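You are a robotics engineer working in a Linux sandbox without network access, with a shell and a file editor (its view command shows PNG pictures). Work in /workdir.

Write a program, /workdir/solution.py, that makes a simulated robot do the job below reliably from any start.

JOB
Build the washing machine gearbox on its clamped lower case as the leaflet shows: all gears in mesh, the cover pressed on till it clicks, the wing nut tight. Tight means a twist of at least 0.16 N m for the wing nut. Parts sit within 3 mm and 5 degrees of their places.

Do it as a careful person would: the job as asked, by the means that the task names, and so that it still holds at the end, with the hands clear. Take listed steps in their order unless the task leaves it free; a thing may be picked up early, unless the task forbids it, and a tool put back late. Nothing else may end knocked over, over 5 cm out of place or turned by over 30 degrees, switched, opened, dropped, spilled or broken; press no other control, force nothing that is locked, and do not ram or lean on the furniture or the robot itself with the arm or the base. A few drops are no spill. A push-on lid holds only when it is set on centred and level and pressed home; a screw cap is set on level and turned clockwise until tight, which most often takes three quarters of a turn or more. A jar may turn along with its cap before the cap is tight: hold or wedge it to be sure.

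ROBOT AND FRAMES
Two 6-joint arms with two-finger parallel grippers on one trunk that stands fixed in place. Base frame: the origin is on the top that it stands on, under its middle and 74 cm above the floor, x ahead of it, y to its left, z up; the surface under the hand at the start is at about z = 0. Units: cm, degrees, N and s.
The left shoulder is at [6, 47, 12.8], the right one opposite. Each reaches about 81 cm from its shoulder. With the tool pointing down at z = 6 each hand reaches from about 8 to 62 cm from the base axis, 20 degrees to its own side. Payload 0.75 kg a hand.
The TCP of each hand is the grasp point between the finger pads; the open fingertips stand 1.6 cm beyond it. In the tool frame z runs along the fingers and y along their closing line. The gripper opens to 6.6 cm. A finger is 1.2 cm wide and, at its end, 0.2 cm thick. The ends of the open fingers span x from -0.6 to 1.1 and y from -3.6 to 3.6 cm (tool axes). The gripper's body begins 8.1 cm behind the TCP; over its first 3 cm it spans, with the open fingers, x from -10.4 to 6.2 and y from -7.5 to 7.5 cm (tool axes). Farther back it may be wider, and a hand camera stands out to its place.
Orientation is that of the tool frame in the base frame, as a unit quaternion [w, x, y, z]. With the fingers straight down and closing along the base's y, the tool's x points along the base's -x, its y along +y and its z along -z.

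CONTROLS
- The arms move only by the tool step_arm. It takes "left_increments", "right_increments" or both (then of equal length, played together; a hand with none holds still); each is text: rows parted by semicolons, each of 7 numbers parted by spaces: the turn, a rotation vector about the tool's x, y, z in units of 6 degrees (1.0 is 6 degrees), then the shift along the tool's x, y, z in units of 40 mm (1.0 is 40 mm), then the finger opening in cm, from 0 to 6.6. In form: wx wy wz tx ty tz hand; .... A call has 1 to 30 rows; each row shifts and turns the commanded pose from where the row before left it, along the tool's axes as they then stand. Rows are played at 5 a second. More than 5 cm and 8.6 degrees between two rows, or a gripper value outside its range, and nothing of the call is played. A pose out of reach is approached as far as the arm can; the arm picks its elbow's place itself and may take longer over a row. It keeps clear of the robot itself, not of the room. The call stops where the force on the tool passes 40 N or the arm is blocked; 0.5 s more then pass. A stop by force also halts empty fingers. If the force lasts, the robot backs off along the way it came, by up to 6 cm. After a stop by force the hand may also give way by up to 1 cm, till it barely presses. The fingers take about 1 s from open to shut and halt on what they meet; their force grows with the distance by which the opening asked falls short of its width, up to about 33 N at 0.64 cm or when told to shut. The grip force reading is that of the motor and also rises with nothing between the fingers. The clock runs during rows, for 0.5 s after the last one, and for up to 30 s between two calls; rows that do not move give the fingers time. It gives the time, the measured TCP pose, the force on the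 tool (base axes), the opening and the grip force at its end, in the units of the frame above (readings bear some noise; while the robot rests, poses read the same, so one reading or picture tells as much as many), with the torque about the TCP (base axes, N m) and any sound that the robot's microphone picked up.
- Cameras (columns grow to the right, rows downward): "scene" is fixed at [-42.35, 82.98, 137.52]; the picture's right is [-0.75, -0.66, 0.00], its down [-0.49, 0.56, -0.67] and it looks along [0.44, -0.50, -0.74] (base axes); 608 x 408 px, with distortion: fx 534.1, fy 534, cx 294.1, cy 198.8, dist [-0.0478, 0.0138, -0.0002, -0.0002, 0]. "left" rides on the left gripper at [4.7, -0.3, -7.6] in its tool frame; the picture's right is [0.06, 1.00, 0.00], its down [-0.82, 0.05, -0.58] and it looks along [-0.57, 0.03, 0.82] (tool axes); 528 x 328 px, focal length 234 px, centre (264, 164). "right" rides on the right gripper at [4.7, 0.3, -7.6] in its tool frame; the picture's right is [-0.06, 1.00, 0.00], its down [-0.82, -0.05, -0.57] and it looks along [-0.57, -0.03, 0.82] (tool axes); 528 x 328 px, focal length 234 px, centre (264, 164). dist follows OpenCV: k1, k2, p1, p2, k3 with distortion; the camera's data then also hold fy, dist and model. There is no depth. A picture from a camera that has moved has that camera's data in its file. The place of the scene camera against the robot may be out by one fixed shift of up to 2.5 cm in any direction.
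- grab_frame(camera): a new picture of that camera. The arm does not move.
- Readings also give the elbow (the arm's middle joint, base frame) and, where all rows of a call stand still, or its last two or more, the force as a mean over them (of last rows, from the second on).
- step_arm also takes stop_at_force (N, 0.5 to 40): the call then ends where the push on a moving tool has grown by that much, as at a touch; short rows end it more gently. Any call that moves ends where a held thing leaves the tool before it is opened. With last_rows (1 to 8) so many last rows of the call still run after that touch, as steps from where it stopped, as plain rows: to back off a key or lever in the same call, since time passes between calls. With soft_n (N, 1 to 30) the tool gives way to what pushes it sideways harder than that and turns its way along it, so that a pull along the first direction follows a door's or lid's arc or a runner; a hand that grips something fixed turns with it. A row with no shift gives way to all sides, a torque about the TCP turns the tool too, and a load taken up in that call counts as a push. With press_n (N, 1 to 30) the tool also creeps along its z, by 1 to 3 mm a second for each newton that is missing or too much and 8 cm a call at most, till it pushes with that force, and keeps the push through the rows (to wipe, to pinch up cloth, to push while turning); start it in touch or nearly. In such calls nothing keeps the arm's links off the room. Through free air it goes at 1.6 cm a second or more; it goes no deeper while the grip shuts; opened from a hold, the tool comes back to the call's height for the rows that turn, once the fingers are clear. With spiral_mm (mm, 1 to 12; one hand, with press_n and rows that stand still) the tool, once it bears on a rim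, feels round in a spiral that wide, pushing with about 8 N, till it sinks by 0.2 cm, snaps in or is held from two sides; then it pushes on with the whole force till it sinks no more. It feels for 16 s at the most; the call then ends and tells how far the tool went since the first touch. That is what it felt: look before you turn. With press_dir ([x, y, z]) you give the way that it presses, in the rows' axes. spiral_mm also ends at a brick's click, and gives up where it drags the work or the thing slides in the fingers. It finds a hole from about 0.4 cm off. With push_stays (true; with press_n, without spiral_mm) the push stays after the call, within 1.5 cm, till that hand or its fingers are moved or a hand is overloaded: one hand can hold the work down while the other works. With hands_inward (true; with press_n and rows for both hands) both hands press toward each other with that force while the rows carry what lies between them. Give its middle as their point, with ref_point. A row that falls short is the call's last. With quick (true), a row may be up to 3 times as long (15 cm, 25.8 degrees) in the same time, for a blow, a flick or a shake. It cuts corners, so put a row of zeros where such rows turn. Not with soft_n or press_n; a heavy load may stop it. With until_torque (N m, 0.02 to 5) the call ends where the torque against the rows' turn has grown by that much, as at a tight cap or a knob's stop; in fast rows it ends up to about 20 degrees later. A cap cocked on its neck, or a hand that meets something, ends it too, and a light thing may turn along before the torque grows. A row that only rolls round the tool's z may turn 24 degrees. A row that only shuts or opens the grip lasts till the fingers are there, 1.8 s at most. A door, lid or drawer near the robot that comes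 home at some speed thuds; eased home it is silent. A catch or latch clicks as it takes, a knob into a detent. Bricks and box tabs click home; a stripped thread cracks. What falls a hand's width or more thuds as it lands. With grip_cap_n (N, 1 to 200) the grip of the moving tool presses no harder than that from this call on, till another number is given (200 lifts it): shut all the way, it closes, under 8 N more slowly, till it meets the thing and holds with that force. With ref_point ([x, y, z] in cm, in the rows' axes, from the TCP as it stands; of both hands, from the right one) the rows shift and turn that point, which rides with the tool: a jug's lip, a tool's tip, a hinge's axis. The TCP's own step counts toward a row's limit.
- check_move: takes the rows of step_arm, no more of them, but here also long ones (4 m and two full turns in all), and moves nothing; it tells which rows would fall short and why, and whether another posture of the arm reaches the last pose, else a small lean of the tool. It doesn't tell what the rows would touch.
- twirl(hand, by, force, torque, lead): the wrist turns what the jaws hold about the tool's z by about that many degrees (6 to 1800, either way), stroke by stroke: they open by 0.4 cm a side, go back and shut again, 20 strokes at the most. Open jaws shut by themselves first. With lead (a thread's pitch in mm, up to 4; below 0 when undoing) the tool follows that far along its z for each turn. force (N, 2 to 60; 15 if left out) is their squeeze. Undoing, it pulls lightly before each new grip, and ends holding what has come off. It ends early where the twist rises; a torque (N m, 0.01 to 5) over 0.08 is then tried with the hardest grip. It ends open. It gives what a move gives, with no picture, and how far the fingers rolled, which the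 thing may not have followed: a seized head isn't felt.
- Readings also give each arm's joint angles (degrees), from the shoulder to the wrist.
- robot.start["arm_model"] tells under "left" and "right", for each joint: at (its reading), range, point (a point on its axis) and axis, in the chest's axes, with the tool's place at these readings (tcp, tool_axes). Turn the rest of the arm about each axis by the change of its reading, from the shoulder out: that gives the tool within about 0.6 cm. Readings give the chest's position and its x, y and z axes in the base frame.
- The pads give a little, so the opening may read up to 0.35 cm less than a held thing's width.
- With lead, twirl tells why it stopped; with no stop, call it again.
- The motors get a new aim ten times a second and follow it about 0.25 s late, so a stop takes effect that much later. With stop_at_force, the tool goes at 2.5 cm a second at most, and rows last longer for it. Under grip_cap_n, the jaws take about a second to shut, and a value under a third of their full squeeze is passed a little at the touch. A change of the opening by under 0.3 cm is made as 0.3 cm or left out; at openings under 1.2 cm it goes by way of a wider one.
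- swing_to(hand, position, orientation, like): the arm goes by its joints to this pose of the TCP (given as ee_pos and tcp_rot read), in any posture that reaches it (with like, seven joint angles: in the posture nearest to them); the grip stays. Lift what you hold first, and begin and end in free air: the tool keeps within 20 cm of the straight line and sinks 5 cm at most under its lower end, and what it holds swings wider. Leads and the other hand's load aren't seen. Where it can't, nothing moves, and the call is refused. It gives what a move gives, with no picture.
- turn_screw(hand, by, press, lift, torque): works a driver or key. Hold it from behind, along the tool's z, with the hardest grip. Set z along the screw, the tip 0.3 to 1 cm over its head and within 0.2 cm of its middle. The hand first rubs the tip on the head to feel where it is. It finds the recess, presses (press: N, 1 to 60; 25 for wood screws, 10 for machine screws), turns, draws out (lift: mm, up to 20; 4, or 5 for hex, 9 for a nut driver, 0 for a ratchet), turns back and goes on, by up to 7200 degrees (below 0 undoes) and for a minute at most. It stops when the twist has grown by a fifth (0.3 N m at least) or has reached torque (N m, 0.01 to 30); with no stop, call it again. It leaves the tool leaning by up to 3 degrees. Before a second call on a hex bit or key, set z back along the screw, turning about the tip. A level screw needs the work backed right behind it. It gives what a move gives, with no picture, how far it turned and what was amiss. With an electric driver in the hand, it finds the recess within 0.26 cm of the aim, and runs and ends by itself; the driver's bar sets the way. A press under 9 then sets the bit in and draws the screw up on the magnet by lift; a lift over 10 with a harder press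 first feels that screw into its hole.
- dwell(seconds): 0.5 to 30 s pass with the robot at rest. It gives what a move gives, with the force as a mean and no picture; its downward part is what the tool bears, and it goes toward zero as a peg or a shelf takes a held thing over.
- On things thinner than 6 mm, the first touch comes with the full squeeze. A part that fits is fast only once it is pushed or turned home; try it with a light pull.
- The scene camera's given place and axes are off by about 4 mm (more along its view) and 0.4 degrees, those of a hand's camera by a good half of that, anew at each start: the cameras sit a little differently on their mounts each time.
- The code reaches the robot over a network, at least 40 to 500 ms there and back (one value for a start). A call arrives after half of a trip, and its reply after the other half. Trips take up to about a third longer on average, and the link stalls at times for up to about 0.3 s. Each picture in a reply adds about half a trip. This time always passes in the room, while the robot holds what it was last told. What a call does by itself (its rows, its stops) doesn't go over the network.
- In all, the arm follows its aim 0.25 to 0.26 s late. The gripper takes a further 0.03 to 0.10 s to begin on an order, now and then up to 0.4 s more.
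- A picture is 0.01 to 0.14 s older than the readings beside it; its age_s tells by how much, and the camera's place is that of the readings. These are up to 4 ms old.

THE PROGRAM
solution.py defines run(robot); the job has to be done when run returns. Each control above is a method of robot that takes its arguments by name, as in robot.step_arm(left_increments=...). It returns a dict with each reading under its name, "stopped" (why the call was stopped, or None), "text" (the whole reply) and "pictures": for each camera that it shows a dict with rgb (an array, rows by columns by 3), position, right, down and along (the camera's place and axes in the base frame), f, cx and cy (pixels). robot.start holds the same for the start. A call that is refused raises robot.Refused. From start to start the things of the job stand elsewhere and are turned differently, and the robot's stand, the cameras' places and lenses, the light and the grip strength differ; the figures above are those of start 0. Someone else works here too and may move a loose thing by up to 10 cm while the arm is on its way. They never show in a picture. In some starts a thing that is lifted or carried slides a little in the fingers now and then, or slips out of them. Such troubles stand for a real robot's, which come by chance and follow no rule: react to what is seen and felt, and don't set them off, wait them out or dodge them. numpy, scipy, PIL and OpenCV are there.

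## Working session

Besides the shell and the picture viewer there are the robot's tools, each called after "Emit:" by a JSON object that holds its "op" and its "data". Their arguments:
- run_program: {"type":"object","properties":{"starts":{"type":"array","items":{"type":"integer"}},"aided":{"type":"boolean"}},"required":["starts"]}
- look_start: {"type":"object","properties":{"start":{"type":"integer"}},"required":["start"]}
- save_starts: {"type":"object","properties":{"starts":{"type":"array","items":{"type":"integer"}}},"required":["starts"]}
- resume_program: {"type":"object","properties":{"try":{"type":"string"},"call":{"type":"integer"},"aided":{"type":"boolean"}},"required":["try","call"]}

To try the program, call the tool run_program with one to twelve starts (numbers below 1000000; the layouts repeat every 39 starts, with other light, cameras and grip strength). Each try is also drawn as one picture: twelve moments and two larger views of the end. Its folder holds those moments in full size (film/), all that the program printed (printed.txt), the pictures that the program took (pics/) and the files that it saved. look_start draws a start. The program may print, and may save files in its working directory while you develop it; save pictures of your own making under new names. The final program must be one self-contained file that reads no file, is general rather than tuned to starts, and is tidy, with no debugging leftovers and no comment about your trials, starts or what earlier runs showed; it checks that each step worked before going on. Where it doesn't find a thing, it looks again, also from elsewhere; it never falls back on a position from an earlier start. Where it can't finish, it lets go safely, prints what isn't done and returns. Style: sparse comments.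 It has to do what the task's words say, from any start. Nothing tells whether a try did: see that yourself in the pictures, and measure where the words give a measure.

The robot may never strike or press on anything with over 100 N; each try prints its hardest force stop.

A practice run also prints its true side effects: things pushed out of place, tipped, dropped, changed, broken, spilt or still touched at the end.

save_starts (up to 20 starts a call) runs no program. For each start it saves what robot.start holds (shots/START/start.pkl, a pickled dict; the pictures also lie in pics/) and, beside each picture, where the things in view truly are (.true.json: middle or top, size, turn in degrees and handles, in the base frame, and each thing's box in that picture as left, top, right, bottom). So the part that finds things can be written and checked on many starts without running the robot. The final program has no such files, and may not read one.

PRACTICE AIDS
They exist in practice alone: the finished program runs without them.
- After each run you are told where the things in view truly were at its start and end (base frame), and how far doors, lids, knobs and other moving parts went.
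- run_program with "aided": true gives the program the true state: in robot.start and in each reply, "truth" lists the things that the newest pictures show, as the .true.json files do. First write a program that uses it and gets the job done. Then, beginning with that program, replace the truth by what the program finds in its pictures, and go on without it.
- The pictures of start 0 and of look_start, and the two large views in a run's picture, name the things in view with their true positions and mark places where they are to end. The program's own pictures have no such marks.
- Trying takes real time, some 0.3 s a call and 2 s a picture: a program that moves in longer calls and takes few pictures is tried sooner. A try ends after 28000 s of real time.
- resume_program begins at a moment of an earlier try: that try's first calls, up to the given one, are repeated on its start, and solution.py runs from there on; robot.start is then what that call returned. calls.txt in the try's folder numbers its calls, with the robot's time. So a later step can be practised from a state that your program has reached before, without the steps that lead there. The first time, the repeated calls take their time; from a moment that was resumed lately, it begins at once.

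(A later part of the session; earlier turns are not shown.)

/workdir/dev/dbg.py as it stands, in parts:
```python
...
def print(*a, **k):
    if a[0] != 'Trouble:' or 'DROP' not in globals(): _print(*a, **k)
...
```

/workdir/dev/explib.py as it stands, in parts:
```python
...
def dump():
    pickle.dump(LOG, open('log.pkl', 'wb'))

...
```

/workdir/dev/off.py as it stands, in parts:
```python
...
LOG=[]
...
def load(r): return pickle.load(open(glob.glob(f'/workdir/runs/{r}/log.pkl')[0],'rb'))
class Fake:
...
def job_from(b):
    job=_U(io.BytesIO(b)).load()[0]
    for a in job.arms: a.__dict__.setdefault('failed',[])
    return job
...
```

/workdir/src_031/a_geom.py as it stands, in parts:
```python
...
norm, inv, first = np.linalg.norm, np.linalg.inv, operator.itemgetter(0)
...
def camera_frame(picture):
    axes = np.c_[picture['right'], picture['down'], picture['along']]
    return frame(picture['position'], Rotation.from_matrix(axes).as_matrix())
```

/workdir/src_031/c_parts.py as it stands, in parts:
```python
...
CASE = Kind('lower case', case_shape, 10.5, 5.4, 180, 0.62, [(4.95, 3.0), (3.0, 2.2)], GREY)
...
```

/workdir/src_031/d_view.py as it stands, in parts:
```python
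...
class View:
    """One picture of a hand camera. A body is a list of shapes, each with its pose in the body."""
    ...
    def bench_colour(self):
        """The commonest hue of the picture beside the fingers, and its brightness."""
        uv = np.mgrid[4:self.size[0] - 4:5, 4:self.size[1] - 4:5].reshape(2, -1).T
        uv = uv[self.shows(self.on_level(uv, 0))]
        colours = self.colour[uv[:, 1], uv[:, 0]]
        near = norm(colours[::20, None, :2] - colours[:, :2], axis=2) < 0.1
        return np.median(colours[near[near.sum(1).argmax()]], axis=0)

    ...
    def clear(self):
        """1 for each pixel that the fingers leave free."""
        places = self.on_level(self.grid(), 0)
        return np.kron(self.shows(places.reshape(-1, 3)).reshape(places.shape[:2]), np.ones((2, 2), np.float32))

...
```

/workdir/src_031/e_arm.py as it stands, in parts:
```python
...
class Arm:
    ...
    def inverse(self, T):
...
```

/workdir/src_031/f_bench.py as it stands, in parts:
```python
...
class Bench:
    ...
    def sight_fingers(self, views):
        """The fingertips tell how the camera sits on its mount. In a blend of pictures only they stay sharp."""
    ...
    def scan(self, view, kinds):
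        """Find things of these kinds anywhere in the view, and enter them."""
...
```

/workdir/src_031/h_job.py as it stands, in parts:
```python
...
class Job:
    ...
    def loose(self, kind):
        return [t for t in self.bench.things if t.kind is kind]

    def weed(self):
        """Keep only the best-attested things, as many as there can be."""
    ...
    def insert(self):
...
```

View /workdir/tmp/a.png

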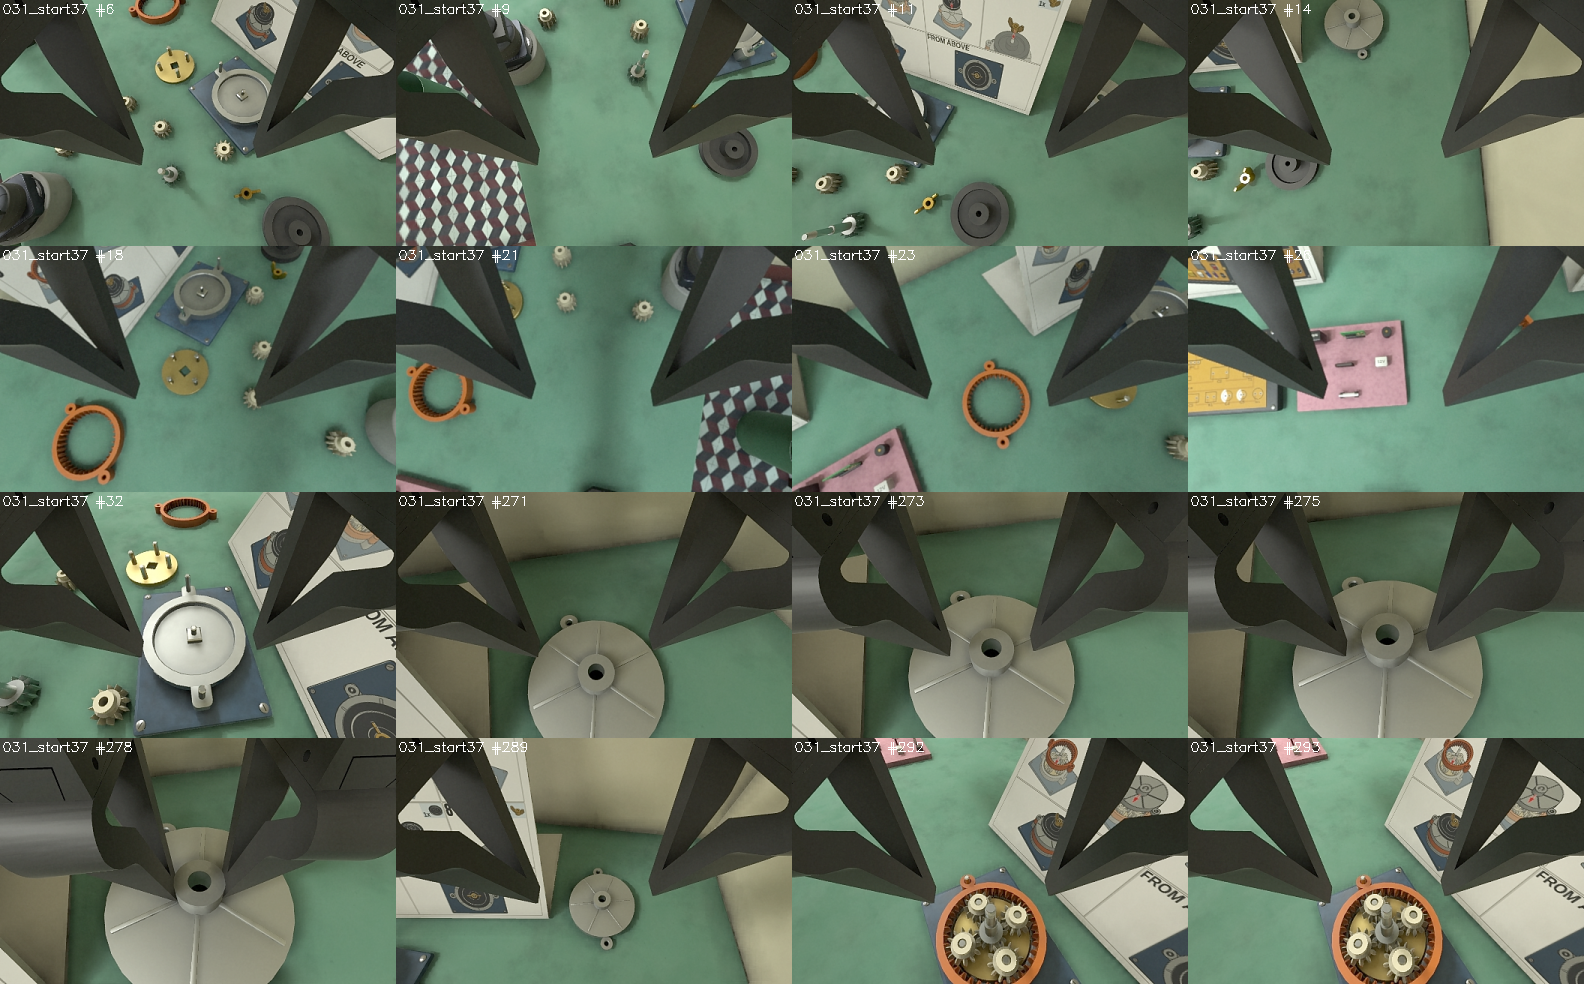

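```bash
cd /workdir && grep -n "in_reach\|surroundings\|way_to\|self.rise\|0.25, 0.25, 1.2" src/*.py | cut -c1-150; sed -n 30,105p src/a_geom.py; cat src/b_shape.py src/f_fallen.py
```

```text
src/d_view.py:244:        bench = clear * self.likeness([[0, 0, -0.2], [0.25, 0.25, 1.2]])
src/g_plan.py:117:def way_to(arm, goal, obstacles):
src/h_job.py:99:        self.rise(arm, arm.pose(azimuth * arm.inward, radius, 22, (-lean, 0, 0)))
src/h_job.py:125:        facing, obstacles = bearing(place - arm.shoulder) + turn, self.surroundings()
src/h_job.py:139:    def in_reach(self, P):
src/h_job.py:150:        return view.strange(kind, known + [(gearbox, self.case.pose, 0.1)], self.in_reach)
src/h_job.py:286:    def surroundings(self, but=None):
src/h_job.py:294:        arm.follow(way_to(arm, goal, self.obstacles()))
src/h_job.py:301:        self.rise(arm, arm.pose(10 * arm.inward, 36, 24))
src/h_job.py:333:        for cost, grip in pickups(self.main, kind, thing.pose, grips, self.surroundings(thing)):
src/h_job.py:354:        kind, obstacles = thing.kind, self.surroundings(thing)
src/h_job.py:382:        spare = min((2, 1.5, 1), key=lambda s: crowding(tool, grip.width + s, self.surroundings(thing)) - 2 * s)
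src/h_job.py:685:        obstacles = self.surroundings()

def ry(a):
    return rot([0, a, 0])


def rz(a):
    return rot([0, 0, a])


def frame(p=(0, 0, 0), R=np.eye(3)):
    T = np.eye(4)
    T[:3, :3], T[:3, 3] = R, p
    return T


def upright(p, yaw=0.0):
    return frame(p, rz(yaw))


def turned(yaw):
    return frame(R=rz(yaw))


def about(p, R):
    return frame(p - R @ p, R)


def apply(T, P):
    return np.asarray(P, float) @ T[:3, :3].T + T[:3, 3]


def nudge(T, d):
    return T @ frame(d[3:], rot(d[:3]))


def gap(A, B):
    """The turn and shift, in A's axes, that lead from A to B."""
    D = inv(A) @ B
    return np.r_[unrot(D[:3, :3]), D[:3, 3]]


def raised(T, dz):
    return frame([0, 0, dz]) @ T


def bearing(v):
    return np.degrees(np.arctan2(v[1], v[0]))


def heading(a):
    return rz(a)[:, 0]


def yaw_of(T):
    return bearing([T[0, 0] + T[1, 1], T[1, 0] - T[0, 1]])


def acos(x):
    return np.degrees(np.arccos(np.clip(x, -1, 1)))


def tilt_of(T):
    return acos(T[2, 2])


def wrap(a, period=360.0):
    return (a + period / 2) % period - period / 2


def unit(v):
    return v / (norm(v, axis=-1, keepdims=True) + 1e-12)


def camera_frame(picture):
    axes = np.c_[picture['right'], picture['down'], picture['along']]
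    return frame(picture['position'], Rotation.from_matrix(axes).as_matrix())


# ---------------------------------------------------------------- shapes

class Shape:
    """A rigid part made of upright tubes and convex blocks, with points along its edges."""

    def __init__(self, step=0.25):
        self.step = step
        self.rows, self.tubes, self.blocks, self.sides = [], [], [], []

    def add(self, P, T, n1=0.0, n2=0.0):
        self.rows.append(np.hstack([np.broadcast_to(v, P.shape) for v in (P, T, n1, n2)]))

    def count(self, length):
        return max(1, int(round(length / self.step)))

    def circle(self, r, z, x=0.0, y=0.0):
        n = max(12, self.count(2 * np.pi * r))
        a = 2 * np.pi * (np.arange(n) + 0.5) / n
        c, s = np.cos(a), np.sin(a)
        self.add(np.c_[x + r * c, y + r * s, z + 0 * a], np.c_[-s, c, 0 * a])

    def line(self, a, b, n1=0.0, n2=0.0):
        """With two face normals, the line counts only where it is an outline."""
        a, b = np.array(a, float), np.array(b, float)
        n = self.count(norm(b - a))
        self.add(a + np.outer((np.arange(n) + 0.5) / n, b - a), unit(b - a), n1, n2)

    def square(self, half, z):
        for k in range(4):
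            self.line(rz(90 * k) @ [half, -half, z], rz(90 * k) @ [half, half, z])

    def tube(self, r, z0, z1, bore=0.0, x=0.0, y=0.0, show='top foot side bore'):
        self.tubes.append([x, y, r, bore, z0, z1])
        if 'top' in show:
            self.circle(r, z1, x, y)
        if 'foot' in show:
            self.circle(r, z0, x, y)
        if 'bore' in show and bore:
            self.circle(bore, z1, x, y)
        if 'side' in show:
            n = self.count(z1 - z0)
            self.sides += [[x, y, z0 + (z1 - z0) * (k + 0.5) / n, r] for k in range(n)]

    def block(self, corners, crease=None):
        """crease: least angle between two faces for their edge to show; None for no edges."""
        V = np.array(corners, float)
        hull = ConvexHull(V)
        E = hull.equations
        self.blocks.append(np.unique(E.round(5), axis=0))
        if crease is None:
            return
        for i, others in enumerate(hull.neighbors):
            for j in others[others > i]:
                cos = E[i, :3] @ E[j, :3]
                a, b = V[np.intersect1d(hull.simplices[i], hull.simplices[j])]
                if cos > 0.9995 or norm(a - b) < 0.5 * self.step:
                    continue
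                self.line(a, b, *(() if cos < np.cos(np.radians(crease)) else (E[i, :3], E[j, :3])))

    def done(self):
        self.rows = np.vstack(self.rows + [np.zeros((0, 12))])
        self.tubes = np.array(self.tubes).reshape(-1, 6)
        self.sides = np.array(self.sides).reshape(-1, 4)
        self.starts = np.cumsum([0] + [len(b) for b in self.blocks[:-1]])
        self.planes = np.vstack(self.blocks) if self.blocks else None
        return self

    def hides(self, eye, P, margin=-0.02):
        """Which of the points P lie behind this shape, grown by margin, as seen from eye."""
        D = P - eye
        hidden = np.zeros(len(P), bool)
        if len(self.tubes):
            x, y, r, bore, z0, z1 = self.tubes.T[:, :, None]
            dz = np.where(abs(D[:, 2]) < 1e-9, 1e-9, D[:, 2])
            ta, tb = (z0 - margin - eye[2]) / dz, (z1 + margin - eye[2]) / dz
            a = D[:, 0] ** 2 + D[:, 1] ** 2 + 1e-12
            mid = ((x - eye[0]) * D[:, 0] + (y - eye[1]) * D[:, 1]) / a
            miss = (x - eye[0]) ** 2 + (y - eye[1]) ** 2 - a * mid ** 2
            outer = np.sqrt(np.maximum((r + margin) ** 2 - miss, 0) / a)
            inner = np.sqrt(np.maximum((bore - margin) ** 2 * (bore > 0) - miss, 0) / a)
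            lo = np.maximum(np.maximum(np.minimum(ta, tb), mid - outer), 0)
            hi = np.minimum(np.minimum(np.maximum(ta, tb), mid + outer), 1)
            hidden |= ((lo < hi) & ((lo < mid - inner) | (hi > mid + inner))).any(0)
        if self.planes is not None:
            slope = self.planes[:, :3] @ D.T
            slope[abs(slope) < 1e-9] = 1e-9
            t = (margin - self.planes[:, :3] @ eye - self.planes[:, 3])[:, None] / slope
            lo = np.maximum.reduceat(np.where(slope < 0, t, 0), self.starts)
            hi = np.minimum.reduceat(np.where(slope > 0, t, 1), self.starts)
            hidden |= (np.maximum(lo, 0) < np.minimum(hi, 1)).any(0)
        return hidden

    def edges(self, eye):
        """All edge points with their directions, and which of them show from eye."""
        P, T, n1, n2 = np.hsplit(self.rows, 4)
        on = (n1 * (eye - P)).sum(1) * (n2 * (eye - P)).sum(1) <= 0
        if len(self.sides):
            C, r = self.sides[:, :3], self.sides[:, 3:]
            v = (eye - C) * [1, 1, 0]
            cos = np.minimum(r / (norm(v, axis=1, keepdims=True) + 1e-9), 1)
            out, across = r * cos * unit(v), r * np.sqrt(1 - cos ** 2) * np.cross(UP, unit(v))
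            P = np.vstack([P, C + out + across, C + out - across])
            T = np.vstack([T, np.tile(UP, (2 * len(C), 1))])
            on = np.r_[on, cos[:, 0] < 0.6, cos[:, 0] < 0.6]
        on[on] = ~self.hides(eye, P[on])
        return P, T, on


# ---------------------------------------------------------------- parts that lie anyhow

def attitudes(kind):
    """Turns that cover the ways in which a part can come to lie."""
    step, most = {PLANET: (18, 180), NUT: (22, 180), SUN: (11, 180)}.get(kind, (7, 60))
    spins = np.arange(0, kind.period, {PLANET: 15, NUT: 22.5}.get(kind, 360))
    return [rot(tilt * heading(way)) @ rz(spin) for tilt in np.linspace(0, most, int(most / step) + 1)
            for way in np.linspace(0, 360, int(360 * np.sin(np.radians(tilt)) / step) + 1, endpoint=False)
            for spin in spins]


def busy_places(views, maps, size, places, count):
    """Those of the places that have many edges round them in every view, the busiest first."""
    busy = np.full(len(places), np.inf)
    for view, slants in zip(views, maps):
        sigma = 0.6 * size * view.f / norm(places.mean(0) - view.eye)
        density = cv2.GaussianBlur(np.float32(slants.max(0) > 0.4), (0, 0), sigma)
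        busy = np.minimum(busy, view.sample(density, places) * view.shows(places))
    found = []
    while len(found) < count and busy.max() > 0.15 / size:
        found.append(places[busy.argmax()])
        busy[norm(places - found[-1], axis=1) < 1.5 + 0.5 * size] = 0
    return found


def poses_near(views, maps, kind, place):
    """Poses of a part near this place whose edges meet those of all the views, as (-share, pose), best first."""
    span = 1.2 + 0.35 * kind.radius
    shifts = np.mgrid[-span:span:0.15, -span:span:0.15, -span:span:0.25].reshape(3, -1).T
    slides = [np.round(view.pixels(place + shifts) - view.pixels(place)).astype(int) for view in views]
    reach = int(np.abs(slides).max())
    maps, cells = [pad(m, reach) for m in maps], [(s + reach) @ [1, 2 * reach + 1] for s in slides]
    body, found = [(kind.shape if kind.radius < 3 else kind.round, frame())], []
    for R in attitudes(kind):
        T = frame(place - R @ kind.middle, R)
        polls = [view.votes(m, *view.outline(body, T), T, reach) for view, m in zip(views, maps)]
        shares = sum(votes.ravel()[c] for (votes, _), c in zip(polls, cells)) / (sum(n for _, n in polls) + 20)
        shares[shifts[:, 2] + kind.lowest(T) < -0.5] = 0
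        found.append((-shares.max(), frame(shifts[shares.argmax()]) @ T))
    return sorted(found, key=first)


def refined(views, kind, T):
    def fit(shape, start, sigmas):
        loose = np.diag([12, 12, 12, 1, 1, 1]) ** 2
        return views[0].fit([(shape, frame())], start, start, loose, sigmas, others=views[1:])

    starts = [T]
    if kind is not NUT:
        T = fit(kind.shape if kind is PLANET else kind.round, T, (2.2, 1.5)).pose
        spun = [T @ turned(a) for a in np.arange(0, kind.period, 10 / kind.radius)]
        starts = views[0].search(kind.ears or [(kind.shape, frame())], spun, 2)[:1] + [T]
    if kind is PLANET:
        starts += [S @ about(0.8 * UP, rx(180)) for S in starts]
    return max((fit(kind.shape, S, (1.5, 1.0, 0.8)) for S in starts), key=lambda f: f.score)


def find_fallen(views, maps, kind, places):
    """Sightings of a part in any pose at the places, which must rest on edges that nothing else explains."""
    spots = busy_places(views, maps, min(kind.radius, 5.5), places, 5)
    found = sorted((pair for place in spots for pair in poses_near(views, maps, kind, place)[:6]), key=first)
    body, fits = [(kind.shape, frame())], []
    for _, T in found[:14]:
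        fit = refined(views, kind, T)
        polls = [view.votes(pad(m, 1), *view.outline(body, fit.pose), fit.pose, 1) for view, m in zip(views, maps)]
        fit.strange = sum(votes.max() for votes, _ in polls) / (sum(n for _, n in polls) + 20) #dbg
        if sum(votes.max() - 0.12 * n for votes, n in polls) > 3 and kind.lowest(fit.pose) > -0.7:
            fits.append(fit)
    return fits
```

```bash
cd /workdir && cat > dev/surveys.py <<'E'
"""Replay the surveys of recorded runs; cache pictures, arm errors and the case."""
import sys,json,os; sys.path.insert(0,'/workdir/dev')
from off import *
L0=load('027_start26')
def pictures(d,n):
    for f in sorted(glob.glob(d+'/pics/*_%s.png'%n))[1:5]:
        p=json.load(open(f[:-4]+'.json')); p['rgb']=cv2.imread(f)[...,::-1]; yield p
def views_of(d,arm):
    out=[]
    for p in pictures(d,arm.name):
        arm.width=6.6; arm.q=arm.inverse(camera_frame(p)@inv(arm.nominal_mount)); out.append(View(p,arm))
    arm.bench=out[0].bench_colour()
    return out
def cached():
    for d,errors,case in pickle.load(open('/workdir/tmp/surveys.pkl','rb')):
        job=Job(Fake(L0))
        for a,e in zip(job.arms,errors): a.error=e
        yield d,job,sum((views_of(d,a) for a in job.arms),[]),case
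if __name__=='__main__':
    out=[]
    for d in sorted(sum((glob.glob('/workdir/runs/%s_*'%r) for r in ('017','020','022','026','028','031')),[])):
        job=Job(Fake(L0))
        cks=sorted(glob.glob(d+'/ck_*.pkl'),key=lambda f:int(f.split('_')[-1][:-4]))
        if cks:
            j=job_from(open(cks[0],'rb').read()); out.append((d,[a.error for a in j.arms],j.case.pose)); continue
        for arm in job.arms:
            vs=views_of(d,arm); job.bench.sight_fingers(vs)
            for v in vs: job.scan(v)
        job.weed(); out.append((d,[a.error for a in job.arms],job.loose(CASE)[0].pose)); LOG.clear()
    pickle.dump(out,open('/workdir/tmp/surveys.pkl','wb')); print(len(out))
E
time timeout 570 python3 dev/surveys.py
```

```text
real	9m30.017s
user	9m44.616s
sys	0m15.218s
```

```bash
cd /workdir; ls; wc -l src/*.py; md5sum solution.py; cat build.py; cat dev/surveys.py
```

```text
build.py
dev
pics
runs
shots
solution.py
src
src_014
src_016
src_022
src_026
src_031
start0
tmp
  105 src/a_geom.py
  108 src/b_shape.py
  220 src/c_parts.py
  269 src/d_view.py
  207 src/e_arm.py
  141 src/f_bench.py
   71 src/f_fallen.py
  134 src/g_plan.py
  747 src/h_job.py
 2002 total
f4f917f4b8fd0e1e62c52108db54f22e  solution.py
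"""build.py [final | dev [checkpoint.pkl] [extra.py]]"""
import sys, glob, base64, zlib
s = ''.join(open(f).read() for f in sorted(glob.glob('/workdir/src/*.py')))
if 'final' in sys.argv:
    s = ''.join(l for l in s.splitlines(True) if not l.rstrip().endswith('#dbg'))
else:
    for a in sys.argv[1:]:
        if a.endswith('.pkl'): s += '\nRESUME = %r\n' % base64.b64encode(zlib.compress(open(a, 'rb').read()))
        if a.endswith('.py'): s += open(a).read()
    s += open('/workdir/dev/dbg.py').read()
compile(s, 'solution.py', 'exec')
open('/workdir/solution.py', 'w').write(s)
print(len(s.splitlines()), 'lines')
"""Replay the surveys of recorded runs; cache pictures, arm errors and the case."""
import sys,json,os; sys.path.insert(0,'/workdir/dev')
from off import *
L0=load('027_start26')
def pictures(d,n):
    for f in sorted(glob.glob(d+'/pics/*_%s.png'%n))[1:5]:
        p=json.load(open(f[:-4]+'.json')); p['rgb']=cv2.imread(f)[...,::-1]; yield p
def views_of(d,arm):
    out=[]
    for p in pictures(d,arm.name):
        arm.width=6.6; arm.q=arm.inverse(camera_frame(p)@inv(arm.nominal_mount)); out.append(View(p,arm))
    arm.bench=out[0].bench_colour()
    return out
def cached():
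    for d,errors,case in pickle.load(open('/workdir/tmp/surveys.pkl','rb')):
        job=Job(Fake(L0))
        for a,e in zip(job.arms,errors): a.error=e
        yield d,job,sum((views_of(d,a) for a in job.arms),[]),case
if __name__=='__main__':
    out=[]
    for d in sorted(sum((glob.glob('/workdir/runs/%s_*'%r) for r in ('017','020','022','026','028','031')),[])):
        job=Job(Fake(L0))
        cks=sorted(glob.glob(d+'/ck_*.pkl'),key=lambda f:int(f.split('_')[-1][:-4]))
        if cks:
            j=job_from(open(cks[0],'rb').read()); out.append((d,[a.error for a in j.arms],j.case.pose)); continue
        for arm in job.arms:
            vs=views_of(d,arm); job.bench.sight_fingers(vs)
            for v in vs: job.scan(v)
        job.weed(); out.append((d,[a.error for a in job.arms],job.loose(CASE)[0].pose)); LOG.clear()
    pickle.dump(out,open('/workdir/tmp/surveys.pkl','wb')); print(len(out))
```

```bash
cd /workdir; sed -n 1,420p src/h_job.py
```

```text
# ---------------------------------------------------------------- the job

class Load:
    """A held part and its pose in the tool frame."""

    PLAY = np.array([1.5, 3.0, 3.0, 0.1, 0.06, 0.1])  # about and along the tool's axes, at the fingertips

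    def __init__(self, kind, grip, pose):
        self.kind, self.grip, self.pose = kind, grip, pose
        self.covariance = self.play()
        self.score, self.seen = 0.0, False

    def play(self):
        J = np.array([gap(self.pose, nudge(frame(TIP), 1e-3 * e) @ frame(-TIP) @ self.pose)
                      for e in np.diag(self.PLAY)]) / 1e-3
        return J.T @ J

    def sight(self, view):
        """Follow the part as it sits or slides in the fingers."""
        body, T = [(self.kind.shape, frame())], view.tool @ self.pose
        fit = view.fit(body, T, T, self.play())
        if fit.score < max(self.kind.least, 0.85 * self.score):
            starts = [view.tool @ frame(TIP, ry(a) @ rz(b)) @ frame(-TIP) @ self.pose
                      for a in range(-18, 19, 6) for b in range(-12, 13, 6)]
            others = [view.fit(body, S, S, 4 * self.play()) for S in view.search(body, starts, 20)[:4]]
            fit = max([fit] + [f for f in others if f.score > 1.1 * fit.score], key=lambda f: f.score)
        if self.kind is RING:
            fit.pose = view.by_ears(RING, fit.pose, 25)
        note('fit', kind='held ' + self.kind.name, fit=fit.__dict__.copy(), rel=gap(T, fit.pose)) #dbg
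        self.seen = fit.score > 0.7 * self.kind.least
        if not self.seen:
            return
        surprise = gap(T, fit.pose)
        noise = inv(fit.information / 2 + 1e-3 * np.eye(6)) + np.diag([0.3, 0.3, 0.2, 0.02, 0.02, 0.03]) ** 2
        prior = self.covariance + 0.01 * self.play()
        if surprise @ np.linalg.solve(prior + noise, surprise) > 16:
            say('slid', surprise) #dbg
            prior = prior + 9 * self.play()
        gain = prior @ inv(prior + noise)
        self.pose, self.covariance, self.score = nudge(self.pose, gain @ surprise), prior - gain @ prior, fit.score
        view.screens.append((self.kind.shape, view.tool @ self.pose))


class Job:
    MOST_TROUBLES = 12  # with any one part; a stop by force counts thrice
    MOST_SUSPECTS = 12  # in any one search
    MOST_SECONDS = 4000
    SURVEY = (60, 40, -15), (80, 28, -28), (32, 38, -15), (5, 28, -28)  # azimuth, radius, lean
    FURTHER = (50, 28, -28), (20, 28, -15), (0, 36, -15), (70, 36, -15), (45, 42, 0)
    SHIFTS = [frame(r * heading(a)) for r, turns in ((0, [0]), (0.12, range(0, 720, 144)), (0.25, range(0, 1080, 135)))
              for a in turns]
    TURNS = 0, 0.7, -0.7, 1.4, -1.4, 0.3, -0.3, 1, -1, 2.1, -2.1, 2.8, -2.8

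    def __init__(self, robot):
        self.robot = robot
        self.arms = Arm(robot, 'right'), Arm(robot, 'left')
        self.bench = Bench(self.arms)
        self.todo = list(ORDER)
        self.built = []  # kinds with their poses in the case's frame
        self.case = self.main = self.drive = self.lost = None
        self.refuted = []  # poses at which a closer look found nothing
        self.busy = self.arms[1]
        self.binding = self.tight = self.finished = False

    # ---- looking

    def look(self, arm):
        reply = self.robot.grab_frame(camera=arm.name)
        arm.listen(reply)
        picture = reply['pictures'][arm.name]
        arm.q = arm.inverse(camera_frame(picture) @ inv(arm.nominal_mount))
        view = View(picture, arm)
        note('view', arm=arm.name, q=arm.q, width=arm.width, error=arm.error, load=arm.load and arm.load.pose) #dbg
        if arm.bench is None:
            arm.bench = view.bench_colour()
        if arm.load:
            arm.load.sight(view)
        return view

    def loose(self, kind):
        return [t for t in self.bench.things if t.kind is kind]

    def weed(self):
        """Keep only the best-attested things, as many as there can be."""
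        kept, wanted = [], self.todo + [CASE]
        for t in sorted(self.bench.things, key=lambda t: -t.evidence - 10 * (t.kind.radius > 3)):
            apart = all(k.distance(t.pose[:3, 3]) > 0.6 * (k.kind.radius + t.kind.radius) for k in kept)
            if t.kind in wanted and apart:
                wanted.remove(t.kind)
                kept.append(t)
        self.bench.things = kept
        return wanted

    def sweep(self, arm, azimuth, radius, lean):
        self.use(arm)
        arm.opening = 6.6
        self.rise(arm, arm.pose(azimuth * arm.inward, radius, 22, (-lean, 0, 0)))
        return self.look(arm)

    def scan(self, view):
        view.place()
        self.bench.scan(view, [kind for kind in KINDS if kind in self.todo or (kind is CASE and not self.case)])
        return view

    def survey(self):
        for arm in self.arms:
            views = [self.sweep(arm, *spot) for spot in self.SURVEY]
            self.bench.sight_fingers(views)
            for view in views:
                self.scan(view)
        for arm, spot in itertools.product(self.arms, self.FURTHER):
            if self.weed():
                say('survey misses', [k.name for k in self.weed()]) #dbg
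                self.scan(self.sweep(arm, *spot))
        if CASE in self.weed():
            raise Hopeless('the lower case is nowhere to be seen')
        self.case = self.loose(CASE)[0]
        self.main = min(self.arms, key=lambda arm: self.case.distance(arm.shoulder))

    def look_at(self, arm, place, distance, turn):
        """A view of this place past the open fingers, with the hand turned so far from straight out."""
        ray = unit(TIP - arm.mount()[:3, 3])
        facing, obstacles = bearing(place - arm.shoulder) + turn, self.surroundings()
        poses = [(lean, hand_at(place + 3 * heading(facing), facing, lean) @ frame(ray * (10 - distance)))
                 for lean in range(-40, 45, 5)]
        cost, pose = min(((strain(arm, T, 0) + abs(lean) / 15 + crowding(T, 6.6, obstacles), T)
                          for lean, T in poses), key=first)
        self.use(arm)
        arm.opening = 6.6
        if cost < np.inf and crowding(pose, 6.6, obstacles) < 10:
            self.travel(arm, pose)
        return self.look(arm)

    def arm_for(self, place):
        return min(self.arms, key=lambda arm: max(45, norm((place - arm.shoulder)[:2])) - 10 * (arm is self.main))

    def in_reach(self, P):
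        """Which of these points of the bench lie before the leaflet and where an arm can get at them."""
        x, y = P[..., 0], P[..., 1]
        free = (x > 0) & ((x < self.case.pose[0, 3] + 12.5) | (abs(y - self.case.pose[1, 3]) > 28))
        return (free & np.all([np.hypot(x - a, y - b) > r for a, b, r, _ in POSTS], axis=0)
                & np.any([np.hypot(x - arm.shoulder[0], y - arm.shoulder[1]) < 68 for arm in self.arms], axis=0)
                & (abs(y - self.case.pose[1, 3]) < 46))

    def strange(self, view, kind):
        known = [([(t.kind.shape, frame())], t.pose, 0.6) for t in self.bench.things if t is not self.case]
        gearbox = [(CASE.shape, frame())] + [(k.shape, at) for k, at in self.built]
        return view.strange(kind, known + [(gearbox, self.case.pose, 0.1)], self.in_reach)

    def examine(self, kind, place):
        """Look from two sides for a part that lies anyhow near this place; gives the best sighting."""
        views, seats = [], self.free_seats(kind) if self.case.distance(place) < 5 else []
        for turn in (-45, 45):
            views.append(self.look_at(self.arm_for(place), place, 21 + kind.radius, turn))
            case = self.sight_case(views[-1])
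            seats = [self.sight_on_case(views[-1], case, kind, at) for at in seats]
            seats = [at for at in seats if at is not None]
        if seats:
            say('examine: in its seat', truth_gap(kind, self.case.pose @ seats[0])) #dbg
            return Fit(self.case.pose @ seats[0], score=1.0)
        views[0].place()
        places = np.mgrid[-8:8:0.5, -8:8:0.5, 0.5:12:0.5].reshape(3, -1).T + place * [1, 1, 0]
        x, y, r, top = np.array(self.obstacles()).T
        floor = (top * (np.hypot(x - places[:, :1], y - places[:, 1:2]) < r + kind.radius)).max(1)
        maps = [self.strange(view, kind) for view in views]
        sample(self, kind, place, views, None) #dbg
        fits = find_fallen(views, maps, kind, places[places[:, 2] < floor + 2])
        fellows = [t.pose for t in self.loose(kind)] + [self.case.pose @ at for k, at in self.built if k is kind]
        for fit in fits:
            fit.score -= sum(weight * (norm(T[:3, 3] - fit.pose[:3, 3]) < 1.5)
                             for weight, poses in ((0.1, self.refuted), (1, fellows)) for T in poses)
        best = max(fits or [Fit(frame(place))], key=lambda f: f.score)
        say('examine', place, '%.2f' % best.score, best.pose[:3, 3], truth_gap(kind, best.pose)) #dbg
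        return best

    def wide_views(self, near):
        """Views of the bench round a place, then of all of it."""
        for offset, turn in (((0, 0), 0), ((0, 0), 70), ((0, 0), -70), ((-14, 0), 0), ((0, 16), 0), ((0, -16), 0)):
            place = near + [*offset, 0]
            view = self.look_at(self.arm_for(place), place, 32, turn)
            self.sight_case(view)
            yield self.scan(view)
        for spots in (self.SURVEY, self.FURTHER):
            for arm, spot in itertools.product(self.arms, spots):
                yield self.scan(self.sweep(arm, *spot))

    def suspects(self, view, kind, near):
        """Places in the view at which something lies that is not accounted for, the nearest first."""
        places = view.on_level(view.grid(), 1.5).reshape(-1, 3)
        places = places[(norm(places - view.eye, axis=1) < 1.7 * view.eye[2]) & (norm(places - near, axis=1) < 45)]
        found = busy_places([view], [self.strange(view, kind)], min(kind.radius + 1, 5.5), places, 6)
        return sorted(found, key=lambda place: norm(place - near))

    def take_in(self, kind, T):
        """Enter a part that has turned up again, be it in its very seat."""
        if not any(self.accept(at, inv(self.case.pose) @ T) for at in self.free_seats(kind)):
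            self.bench.add(kind, T, 0.4, tilt_of(T) > 3.5 or T[2, 3] > 0.4).evidence = 1.0

    def search(self):
        """Look for the lost part round the place where it last was, then over the whole bench."""
        kind, near = self.lost[0], self.lost[1][:3, 3] * [1, 1, 0]
        missing, tried, best = self.weed().count(kind), [], Fit(None)

        def untried(place):
            return len(tried) < self.MOST_SUSPECTS and all(norm((place - other)[:2]) > 4 for other in tried)

        for view in self.wide_views(near) if missing else ():
            if self.weed().count(kind) < missing:
                for thing in self.loose(kind):
                    if not thing.fallen and any(thing.distance(T[:3, 3]) < 1.5 for T in self.refuted):
                        thing.fallen = True
                        self.bench.loosen(thing, 0.4, 5)
                return
            gearbox = [self.case.pose[:3, 3] + 3 * UP] * int(self.case.distance(near) < 7)
            for place in itertools.islice(filter(untried, gearbox + self.suspects(view, kind, near)), 3):
                while untried(place):
                    tried.append(place)
                    fit = self.examine(kind, place)
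                    if fit.score > max(0.47 if kind is SUN else 0.4, best.score - 0.1):
                        best, place = fit, apply(fit.pose, kind.middle)
                if best.score > 0.52:
                    return self.take_in(kind, best.pose)
        if missing and best.pose is None:
            raise Hopeless('the %s is nowhere to be seen' % kind.name)
        if missing:
            self.take_in(kind, best.pose)

    def gearbox(self):
        body = [(CASE.shape, frame())]
        for kind, at in self.built:
            body += [(kind.round, at), (blank(1.7, 1.5), at)] if kind in (PLANET, SUN) else [(kind.shape, at)]
        return body

    def sight_case(self, view):
        """The case's pose as it shows in this view."""
        body, T = self.gearbox(), self.case.pose
        doubt = self.bench.doubt(view, T, self.case)
        reach = int(np.clip(3 * np.sqrt(doubt[3, 3] + doubt[4, 4]) * view.f / norm(T[:3, 3] - view.eye), 4, 30))
        fits = [view.fit(body, S, T, doubt) for S in [T] + view.search(body, [T], reach)]
        fit = max(fits, key=lambda f: f.score)
        note('fit', kind='gearbox', fit=fit.__dict__.copy(), rel=gap(T, fit.pose)) #dbg
        if fit.score < 0.45 or fit.length < 150:
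            return self.case.pose
        self.bench.update(view, self.case, fit)
        weight = np.linalg.solve(fit.information / 2 + inv(Bench.UNMODELLED), fit.information / 2)
        return nudge(self.case.pose, weight @ gap(self.case.pose, fit.pose))

    def sight_on_case(self, view, case, kind, at):
        """The pose, in the case's frame, of a part that sits at about this place, or None."""
        view = view.behind([(k.shape, T) for k, T in self.built if T is not at], case)
        turn = 3 if kind in KEYED else 15 if kind is DRIVE else 90
        fit = view.match(kind, case @ at, np.diag([1.5, 1.5, turn, 0.05, 0.05, 0.25]) ** 2)
        note('fit', kind='seated ' + kind.name, fit=fit.__dict__.copy(), rel=gap(case @ at, fit.pose)) #dbg
        say('seated', kind.name, '%.2f' % fit.score, gap(case @ at, fit.pose), truth_gap(kind, case @ at)) #dbg
        seen = inv(case) @ fit.pose
        return seen if fit.score > kind.least and self.sits(at, seen) else None

    @staticmethod
    def sits(at, seen):
        off = seen[:3, 3] - at[:3, 3]
        return tilt_of(seen) < 4 and norm(off[:2]) < 0.3 and abs(off[2]) < 0.35

    def accept(self, at, seen):
        """Count the next part as built if it was seen in this seat."""
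        kind = self.todo[0]
        if seen is None or not self.sits(at, seen):
            return False
        if kind in KEYED and abs(wrap(yaw_of(seen) - yaw_of(at), kind.period)) > 7:
            return False
        self.built.append((self.todo.pop(0), at if kind in KEYED else upright(at[:3, 3], yaw_of(seen))))
        return True

    # ---- moving about

    def obstacles(self, but=None):
        """Everything that the hands must keep off, as upright cylinders: x, y, radius, top."""
        things = [t.kind.extent(t.pose) for t in self.bench.things if t not in (but, self.case)]
        plate = [(*apply(self.case.pose, [x, y, 0])[:2], 2.5, 1.0)
                 for x in np.linspace(-6.4, 6.4, 5) for y in (-4.4, 0, 4.4)]
        tubes = [(*apply(self.case.pose @ at, [x, y, 0])[:2], r, at[2, 3] + top)
                 for shape, at in self.gearbox() for x, y, r, _, _, top in shape.tubes]
        return things + plate + tubes

    def surroundings(self, but=None):
        """The obstacles, the leaflet that leans behind the clamped case, and the wall at the bench's end."""
        x, y = self.case.pose[:2, 3]
        leaflet = [(x + 18 + 3 * k, y + dy, 4.5, 4 + 4 * k) for k in range(6) for dy in range(-18, 19, 4)]
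        return self.obstacles(but) + leaflet + [(x, y - 553, 500, 100)]

    def travel(self, arm, goal):
        arm.anchor(afresh=True)
        arm.follow(way_to(arm, goal, self.obstacles()))

    def rise(self, arm, goal):
        here = arm.tool()
        arm.move(eased(arm, raised(here, max(0, 16 - here[2, 3]))), goal, step=3.0)

    def park(self, arm):
        self.rise(arm, arm.pose(10 * arm.inward, 36, 24))

    def use(self, arm):
        """Only one arm at a time is over the work."""
        if self.busy is not arm:
            self.park(self.busy)
            self.busy = arm

    # ---- picking

    def free_seats(self, kind):
        """The free seats for a kind in the case's frame, turned so that all teeth mesh, the farthest first."""
        turn = {CARRIER: self.drive, PLANET: 15 - 2 * self.drive, SUN: 4 * self.drive}.get(kind, 0)
        if kind is not PLANET:
            return [upright(kind.seat * UP, turn)]
        pins = [3.01 * heading(self.drive + a) + kind.seat * UP for a in range(0, 360, 90)]
        pins.sort(key=lambda p: -norm(apply(self.case.pose, p) - self.main.shoulder))
        return [upright(p, turn) for p in pins if all(norm(at[:2, 3] - p[:2]) > 1 for _, at in self.built)]

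    def seats(self, kind):
        """The next seat, in all the ways that the part may be turned in it."""
        seat = self.case.pose @ self.free_seats(kind)[0]
        return [seat @ turned(a) for a in range(0, 360, 15 if kind in (PULLEY, NUT) else kind.period)]

    def seat_for(self, kind, G):
        return inv(self.case.pose) @ placing(self.main, kind, G, self.seats(kind))[1]

    def direct_grip(self, thing):
        """The best grip with which the main arm can take a thing straight to its seat, as (cost, grip)."""
        kind, seats = thing.kind, self.seats(thing.kind)
        grips = top_grips(kind, [0] if kind is NUT else range(-24, 25, 8))
        best = np.inf, None
        for cost, grip in pickups(self.main, kind, thing.pose, grips, self.surroundings(thing)):
            if cost < best[0]:
                best = min(best, (cost + placing(self.main, kind, grip.pose, seats)[0], grip), key=first)
        return best

    def free_spots(self, arm, kind, near, obstacles):
        """Spots on the bench where this arm can leave a part for the main arm, as (cost, spot), best first."""
        x, y, r, _ = np.array(obstacles + POSTS).T
        spots = np.mgrid[8:self.case.pose[0, 3] + 4:1.5, -36:30:1.5, 0:1].reshape(3, -1).T
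        room = (np.hypot(x - spots[:, :1], y - spots[:, 1:2]) - r).min(1) - kind.radius
        cost = np.maximum(0, 4 - room) ** 2 + 20 * (room < 1.2) + norm(spots - near, axis=1) / 30
        for shoulder in (arm.shoulder, self.main.shoulder):
            cost += (np.maximum(0, abs(norm((spots - shoulder)[:, :2], axis=1) - 41) - 9) / 3) ** 2
        chosen = []
        for k in np.argsort(cost):
            if len(chosen) < 8 and room[k] > 0.3 and all(norm(spots[k] - spot) > 4 for _, spot in chosen):
                chosen.append((cost[k], spots[k]))
        return chosen

    def staging(self, thing):
        """An arm, a grip and a pose that stand a thing within easy reach of the main arm, with their cost."""
        kind, obstacles = thing.kind, self.surroundings(thing)
        grips = top_grips(kind, range(-32, 49, 8)) + (side_grips(kind) if thing.fallen or kind is NUT else [])
        best = np.inf, None
        for arm in self.arms:
            spots = self.free_spots(arm, kind, thing.pose[:3, 3], obstacles)
            by_lean = {grip.lean: (cost, grip) for cost, grip in pickups(arm, kind, thing.pose, grips, obstacles)[::-1]}
            for cost, grip in sorted(by_lean.values(), key=first):
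                if cost < best[0]:
                    more, T = setting_down(arm, kind, grip, spots, obstacles)
                    best = min(best, (cost + more, (arm, grip, T)), key=first)
        return best

    def doubt(self, thing, why):
        self.bench.things.remove(thing)
        self.refuted.append(thing.pose)
        self.lost = thing.kind, thing.pose
        raise Trouble(why % thing.kind.name)

    def follow_up(self, arm, thing):
        view = self.look(arm)
        if not self.bench.locate(view.behind(self.gearbox(), raised(self.case.pose, -0.5)), thing):
            self.doubt(thing, 'the %s is not where it was')

    def pick(self, arm, thing, grip):
        kind, planned = thing.kind, thing.pose
        self.use(arm)
        tool = planned @ grip.pose
        above = kind.extent(planned)[3] - apply(tool, TIP)[2]
        spare = min((2, 1.5, 1), key=lambda s: crowding(tool, grip.width + s, self.surroundings(thing)) - 2 * s)

        def goal(lift):
            turn = kind.period * np.round(yaw_of(inv(thing.pose) @ planned) / kind.period)
            return backed_off(thing.pose @ turned(turn) @ grip.pose, lift)

        arm.failed.append(tool)
        arm.opening = 6.6
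        self.travel(arm, eased(arm, goal(above + 4)))
        self.follow_up(arm, thing)
        arm.opening = min(6.6, grip.width + spare)
        arm.move(goal(above + 0.8))
        self.follow_up(arm, thing)
        arm.settle(goal(above + 0.8), within=0.15)
        arm.move(goal(0.15), step=0.6)
        self.follow_up(arm, thing)
        arm.settle(goal(0))
        say('grasp', kind.name, arm.name, 'miss', arm.miss(goal(0)), 'q', arm.q.round(), truth_gap(kind, thing.pose)) #dbg
        aside = apply(inv(arm.tool()) @ goal(0), TIP)[1]
        pose = frame([0, -aside, 0]) @ inv(arm.tool()) @ thing.pose
        arm.jaws(0.0, 2)
        say('width %.2f' % arm.width) #dbg
        if abs(arm.width - grip.width + 0.15) > 0.45:
            self.doubt(thing, 'the fingers did not close on the %s as they should')
        self.bench.things.remove(thing)
        arm.load = Load(kind, grip, pose)
        outward = (thing.pose[:3, 3] - arm.shoulder) * [1, 1, 0]
        clear = unit(outward) * max(0, 12 + kind.radius - norm(outward))  # the arm's base overhangs its foot
        arm.move(frame(clear + 1.5 * UP) @ arm.tool(), step=0.6)
        self.look(arm)
        arm.failed.pop()
        self.refuted = []
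        say('held %.2f' % arm.load.score, gap(pose, arm.load.pose), truth_gap(kind, arm.tool() @ arm.load.pose)) #dbg

    def release(self, arm, spread=1.2):
        """Let go of the load and rise clear of it."""
        kind, T = arm.load.kind, arm.tool() @ arm.load.pose
        arm.rest()
        arm.jaws(arm.width + spread)
```

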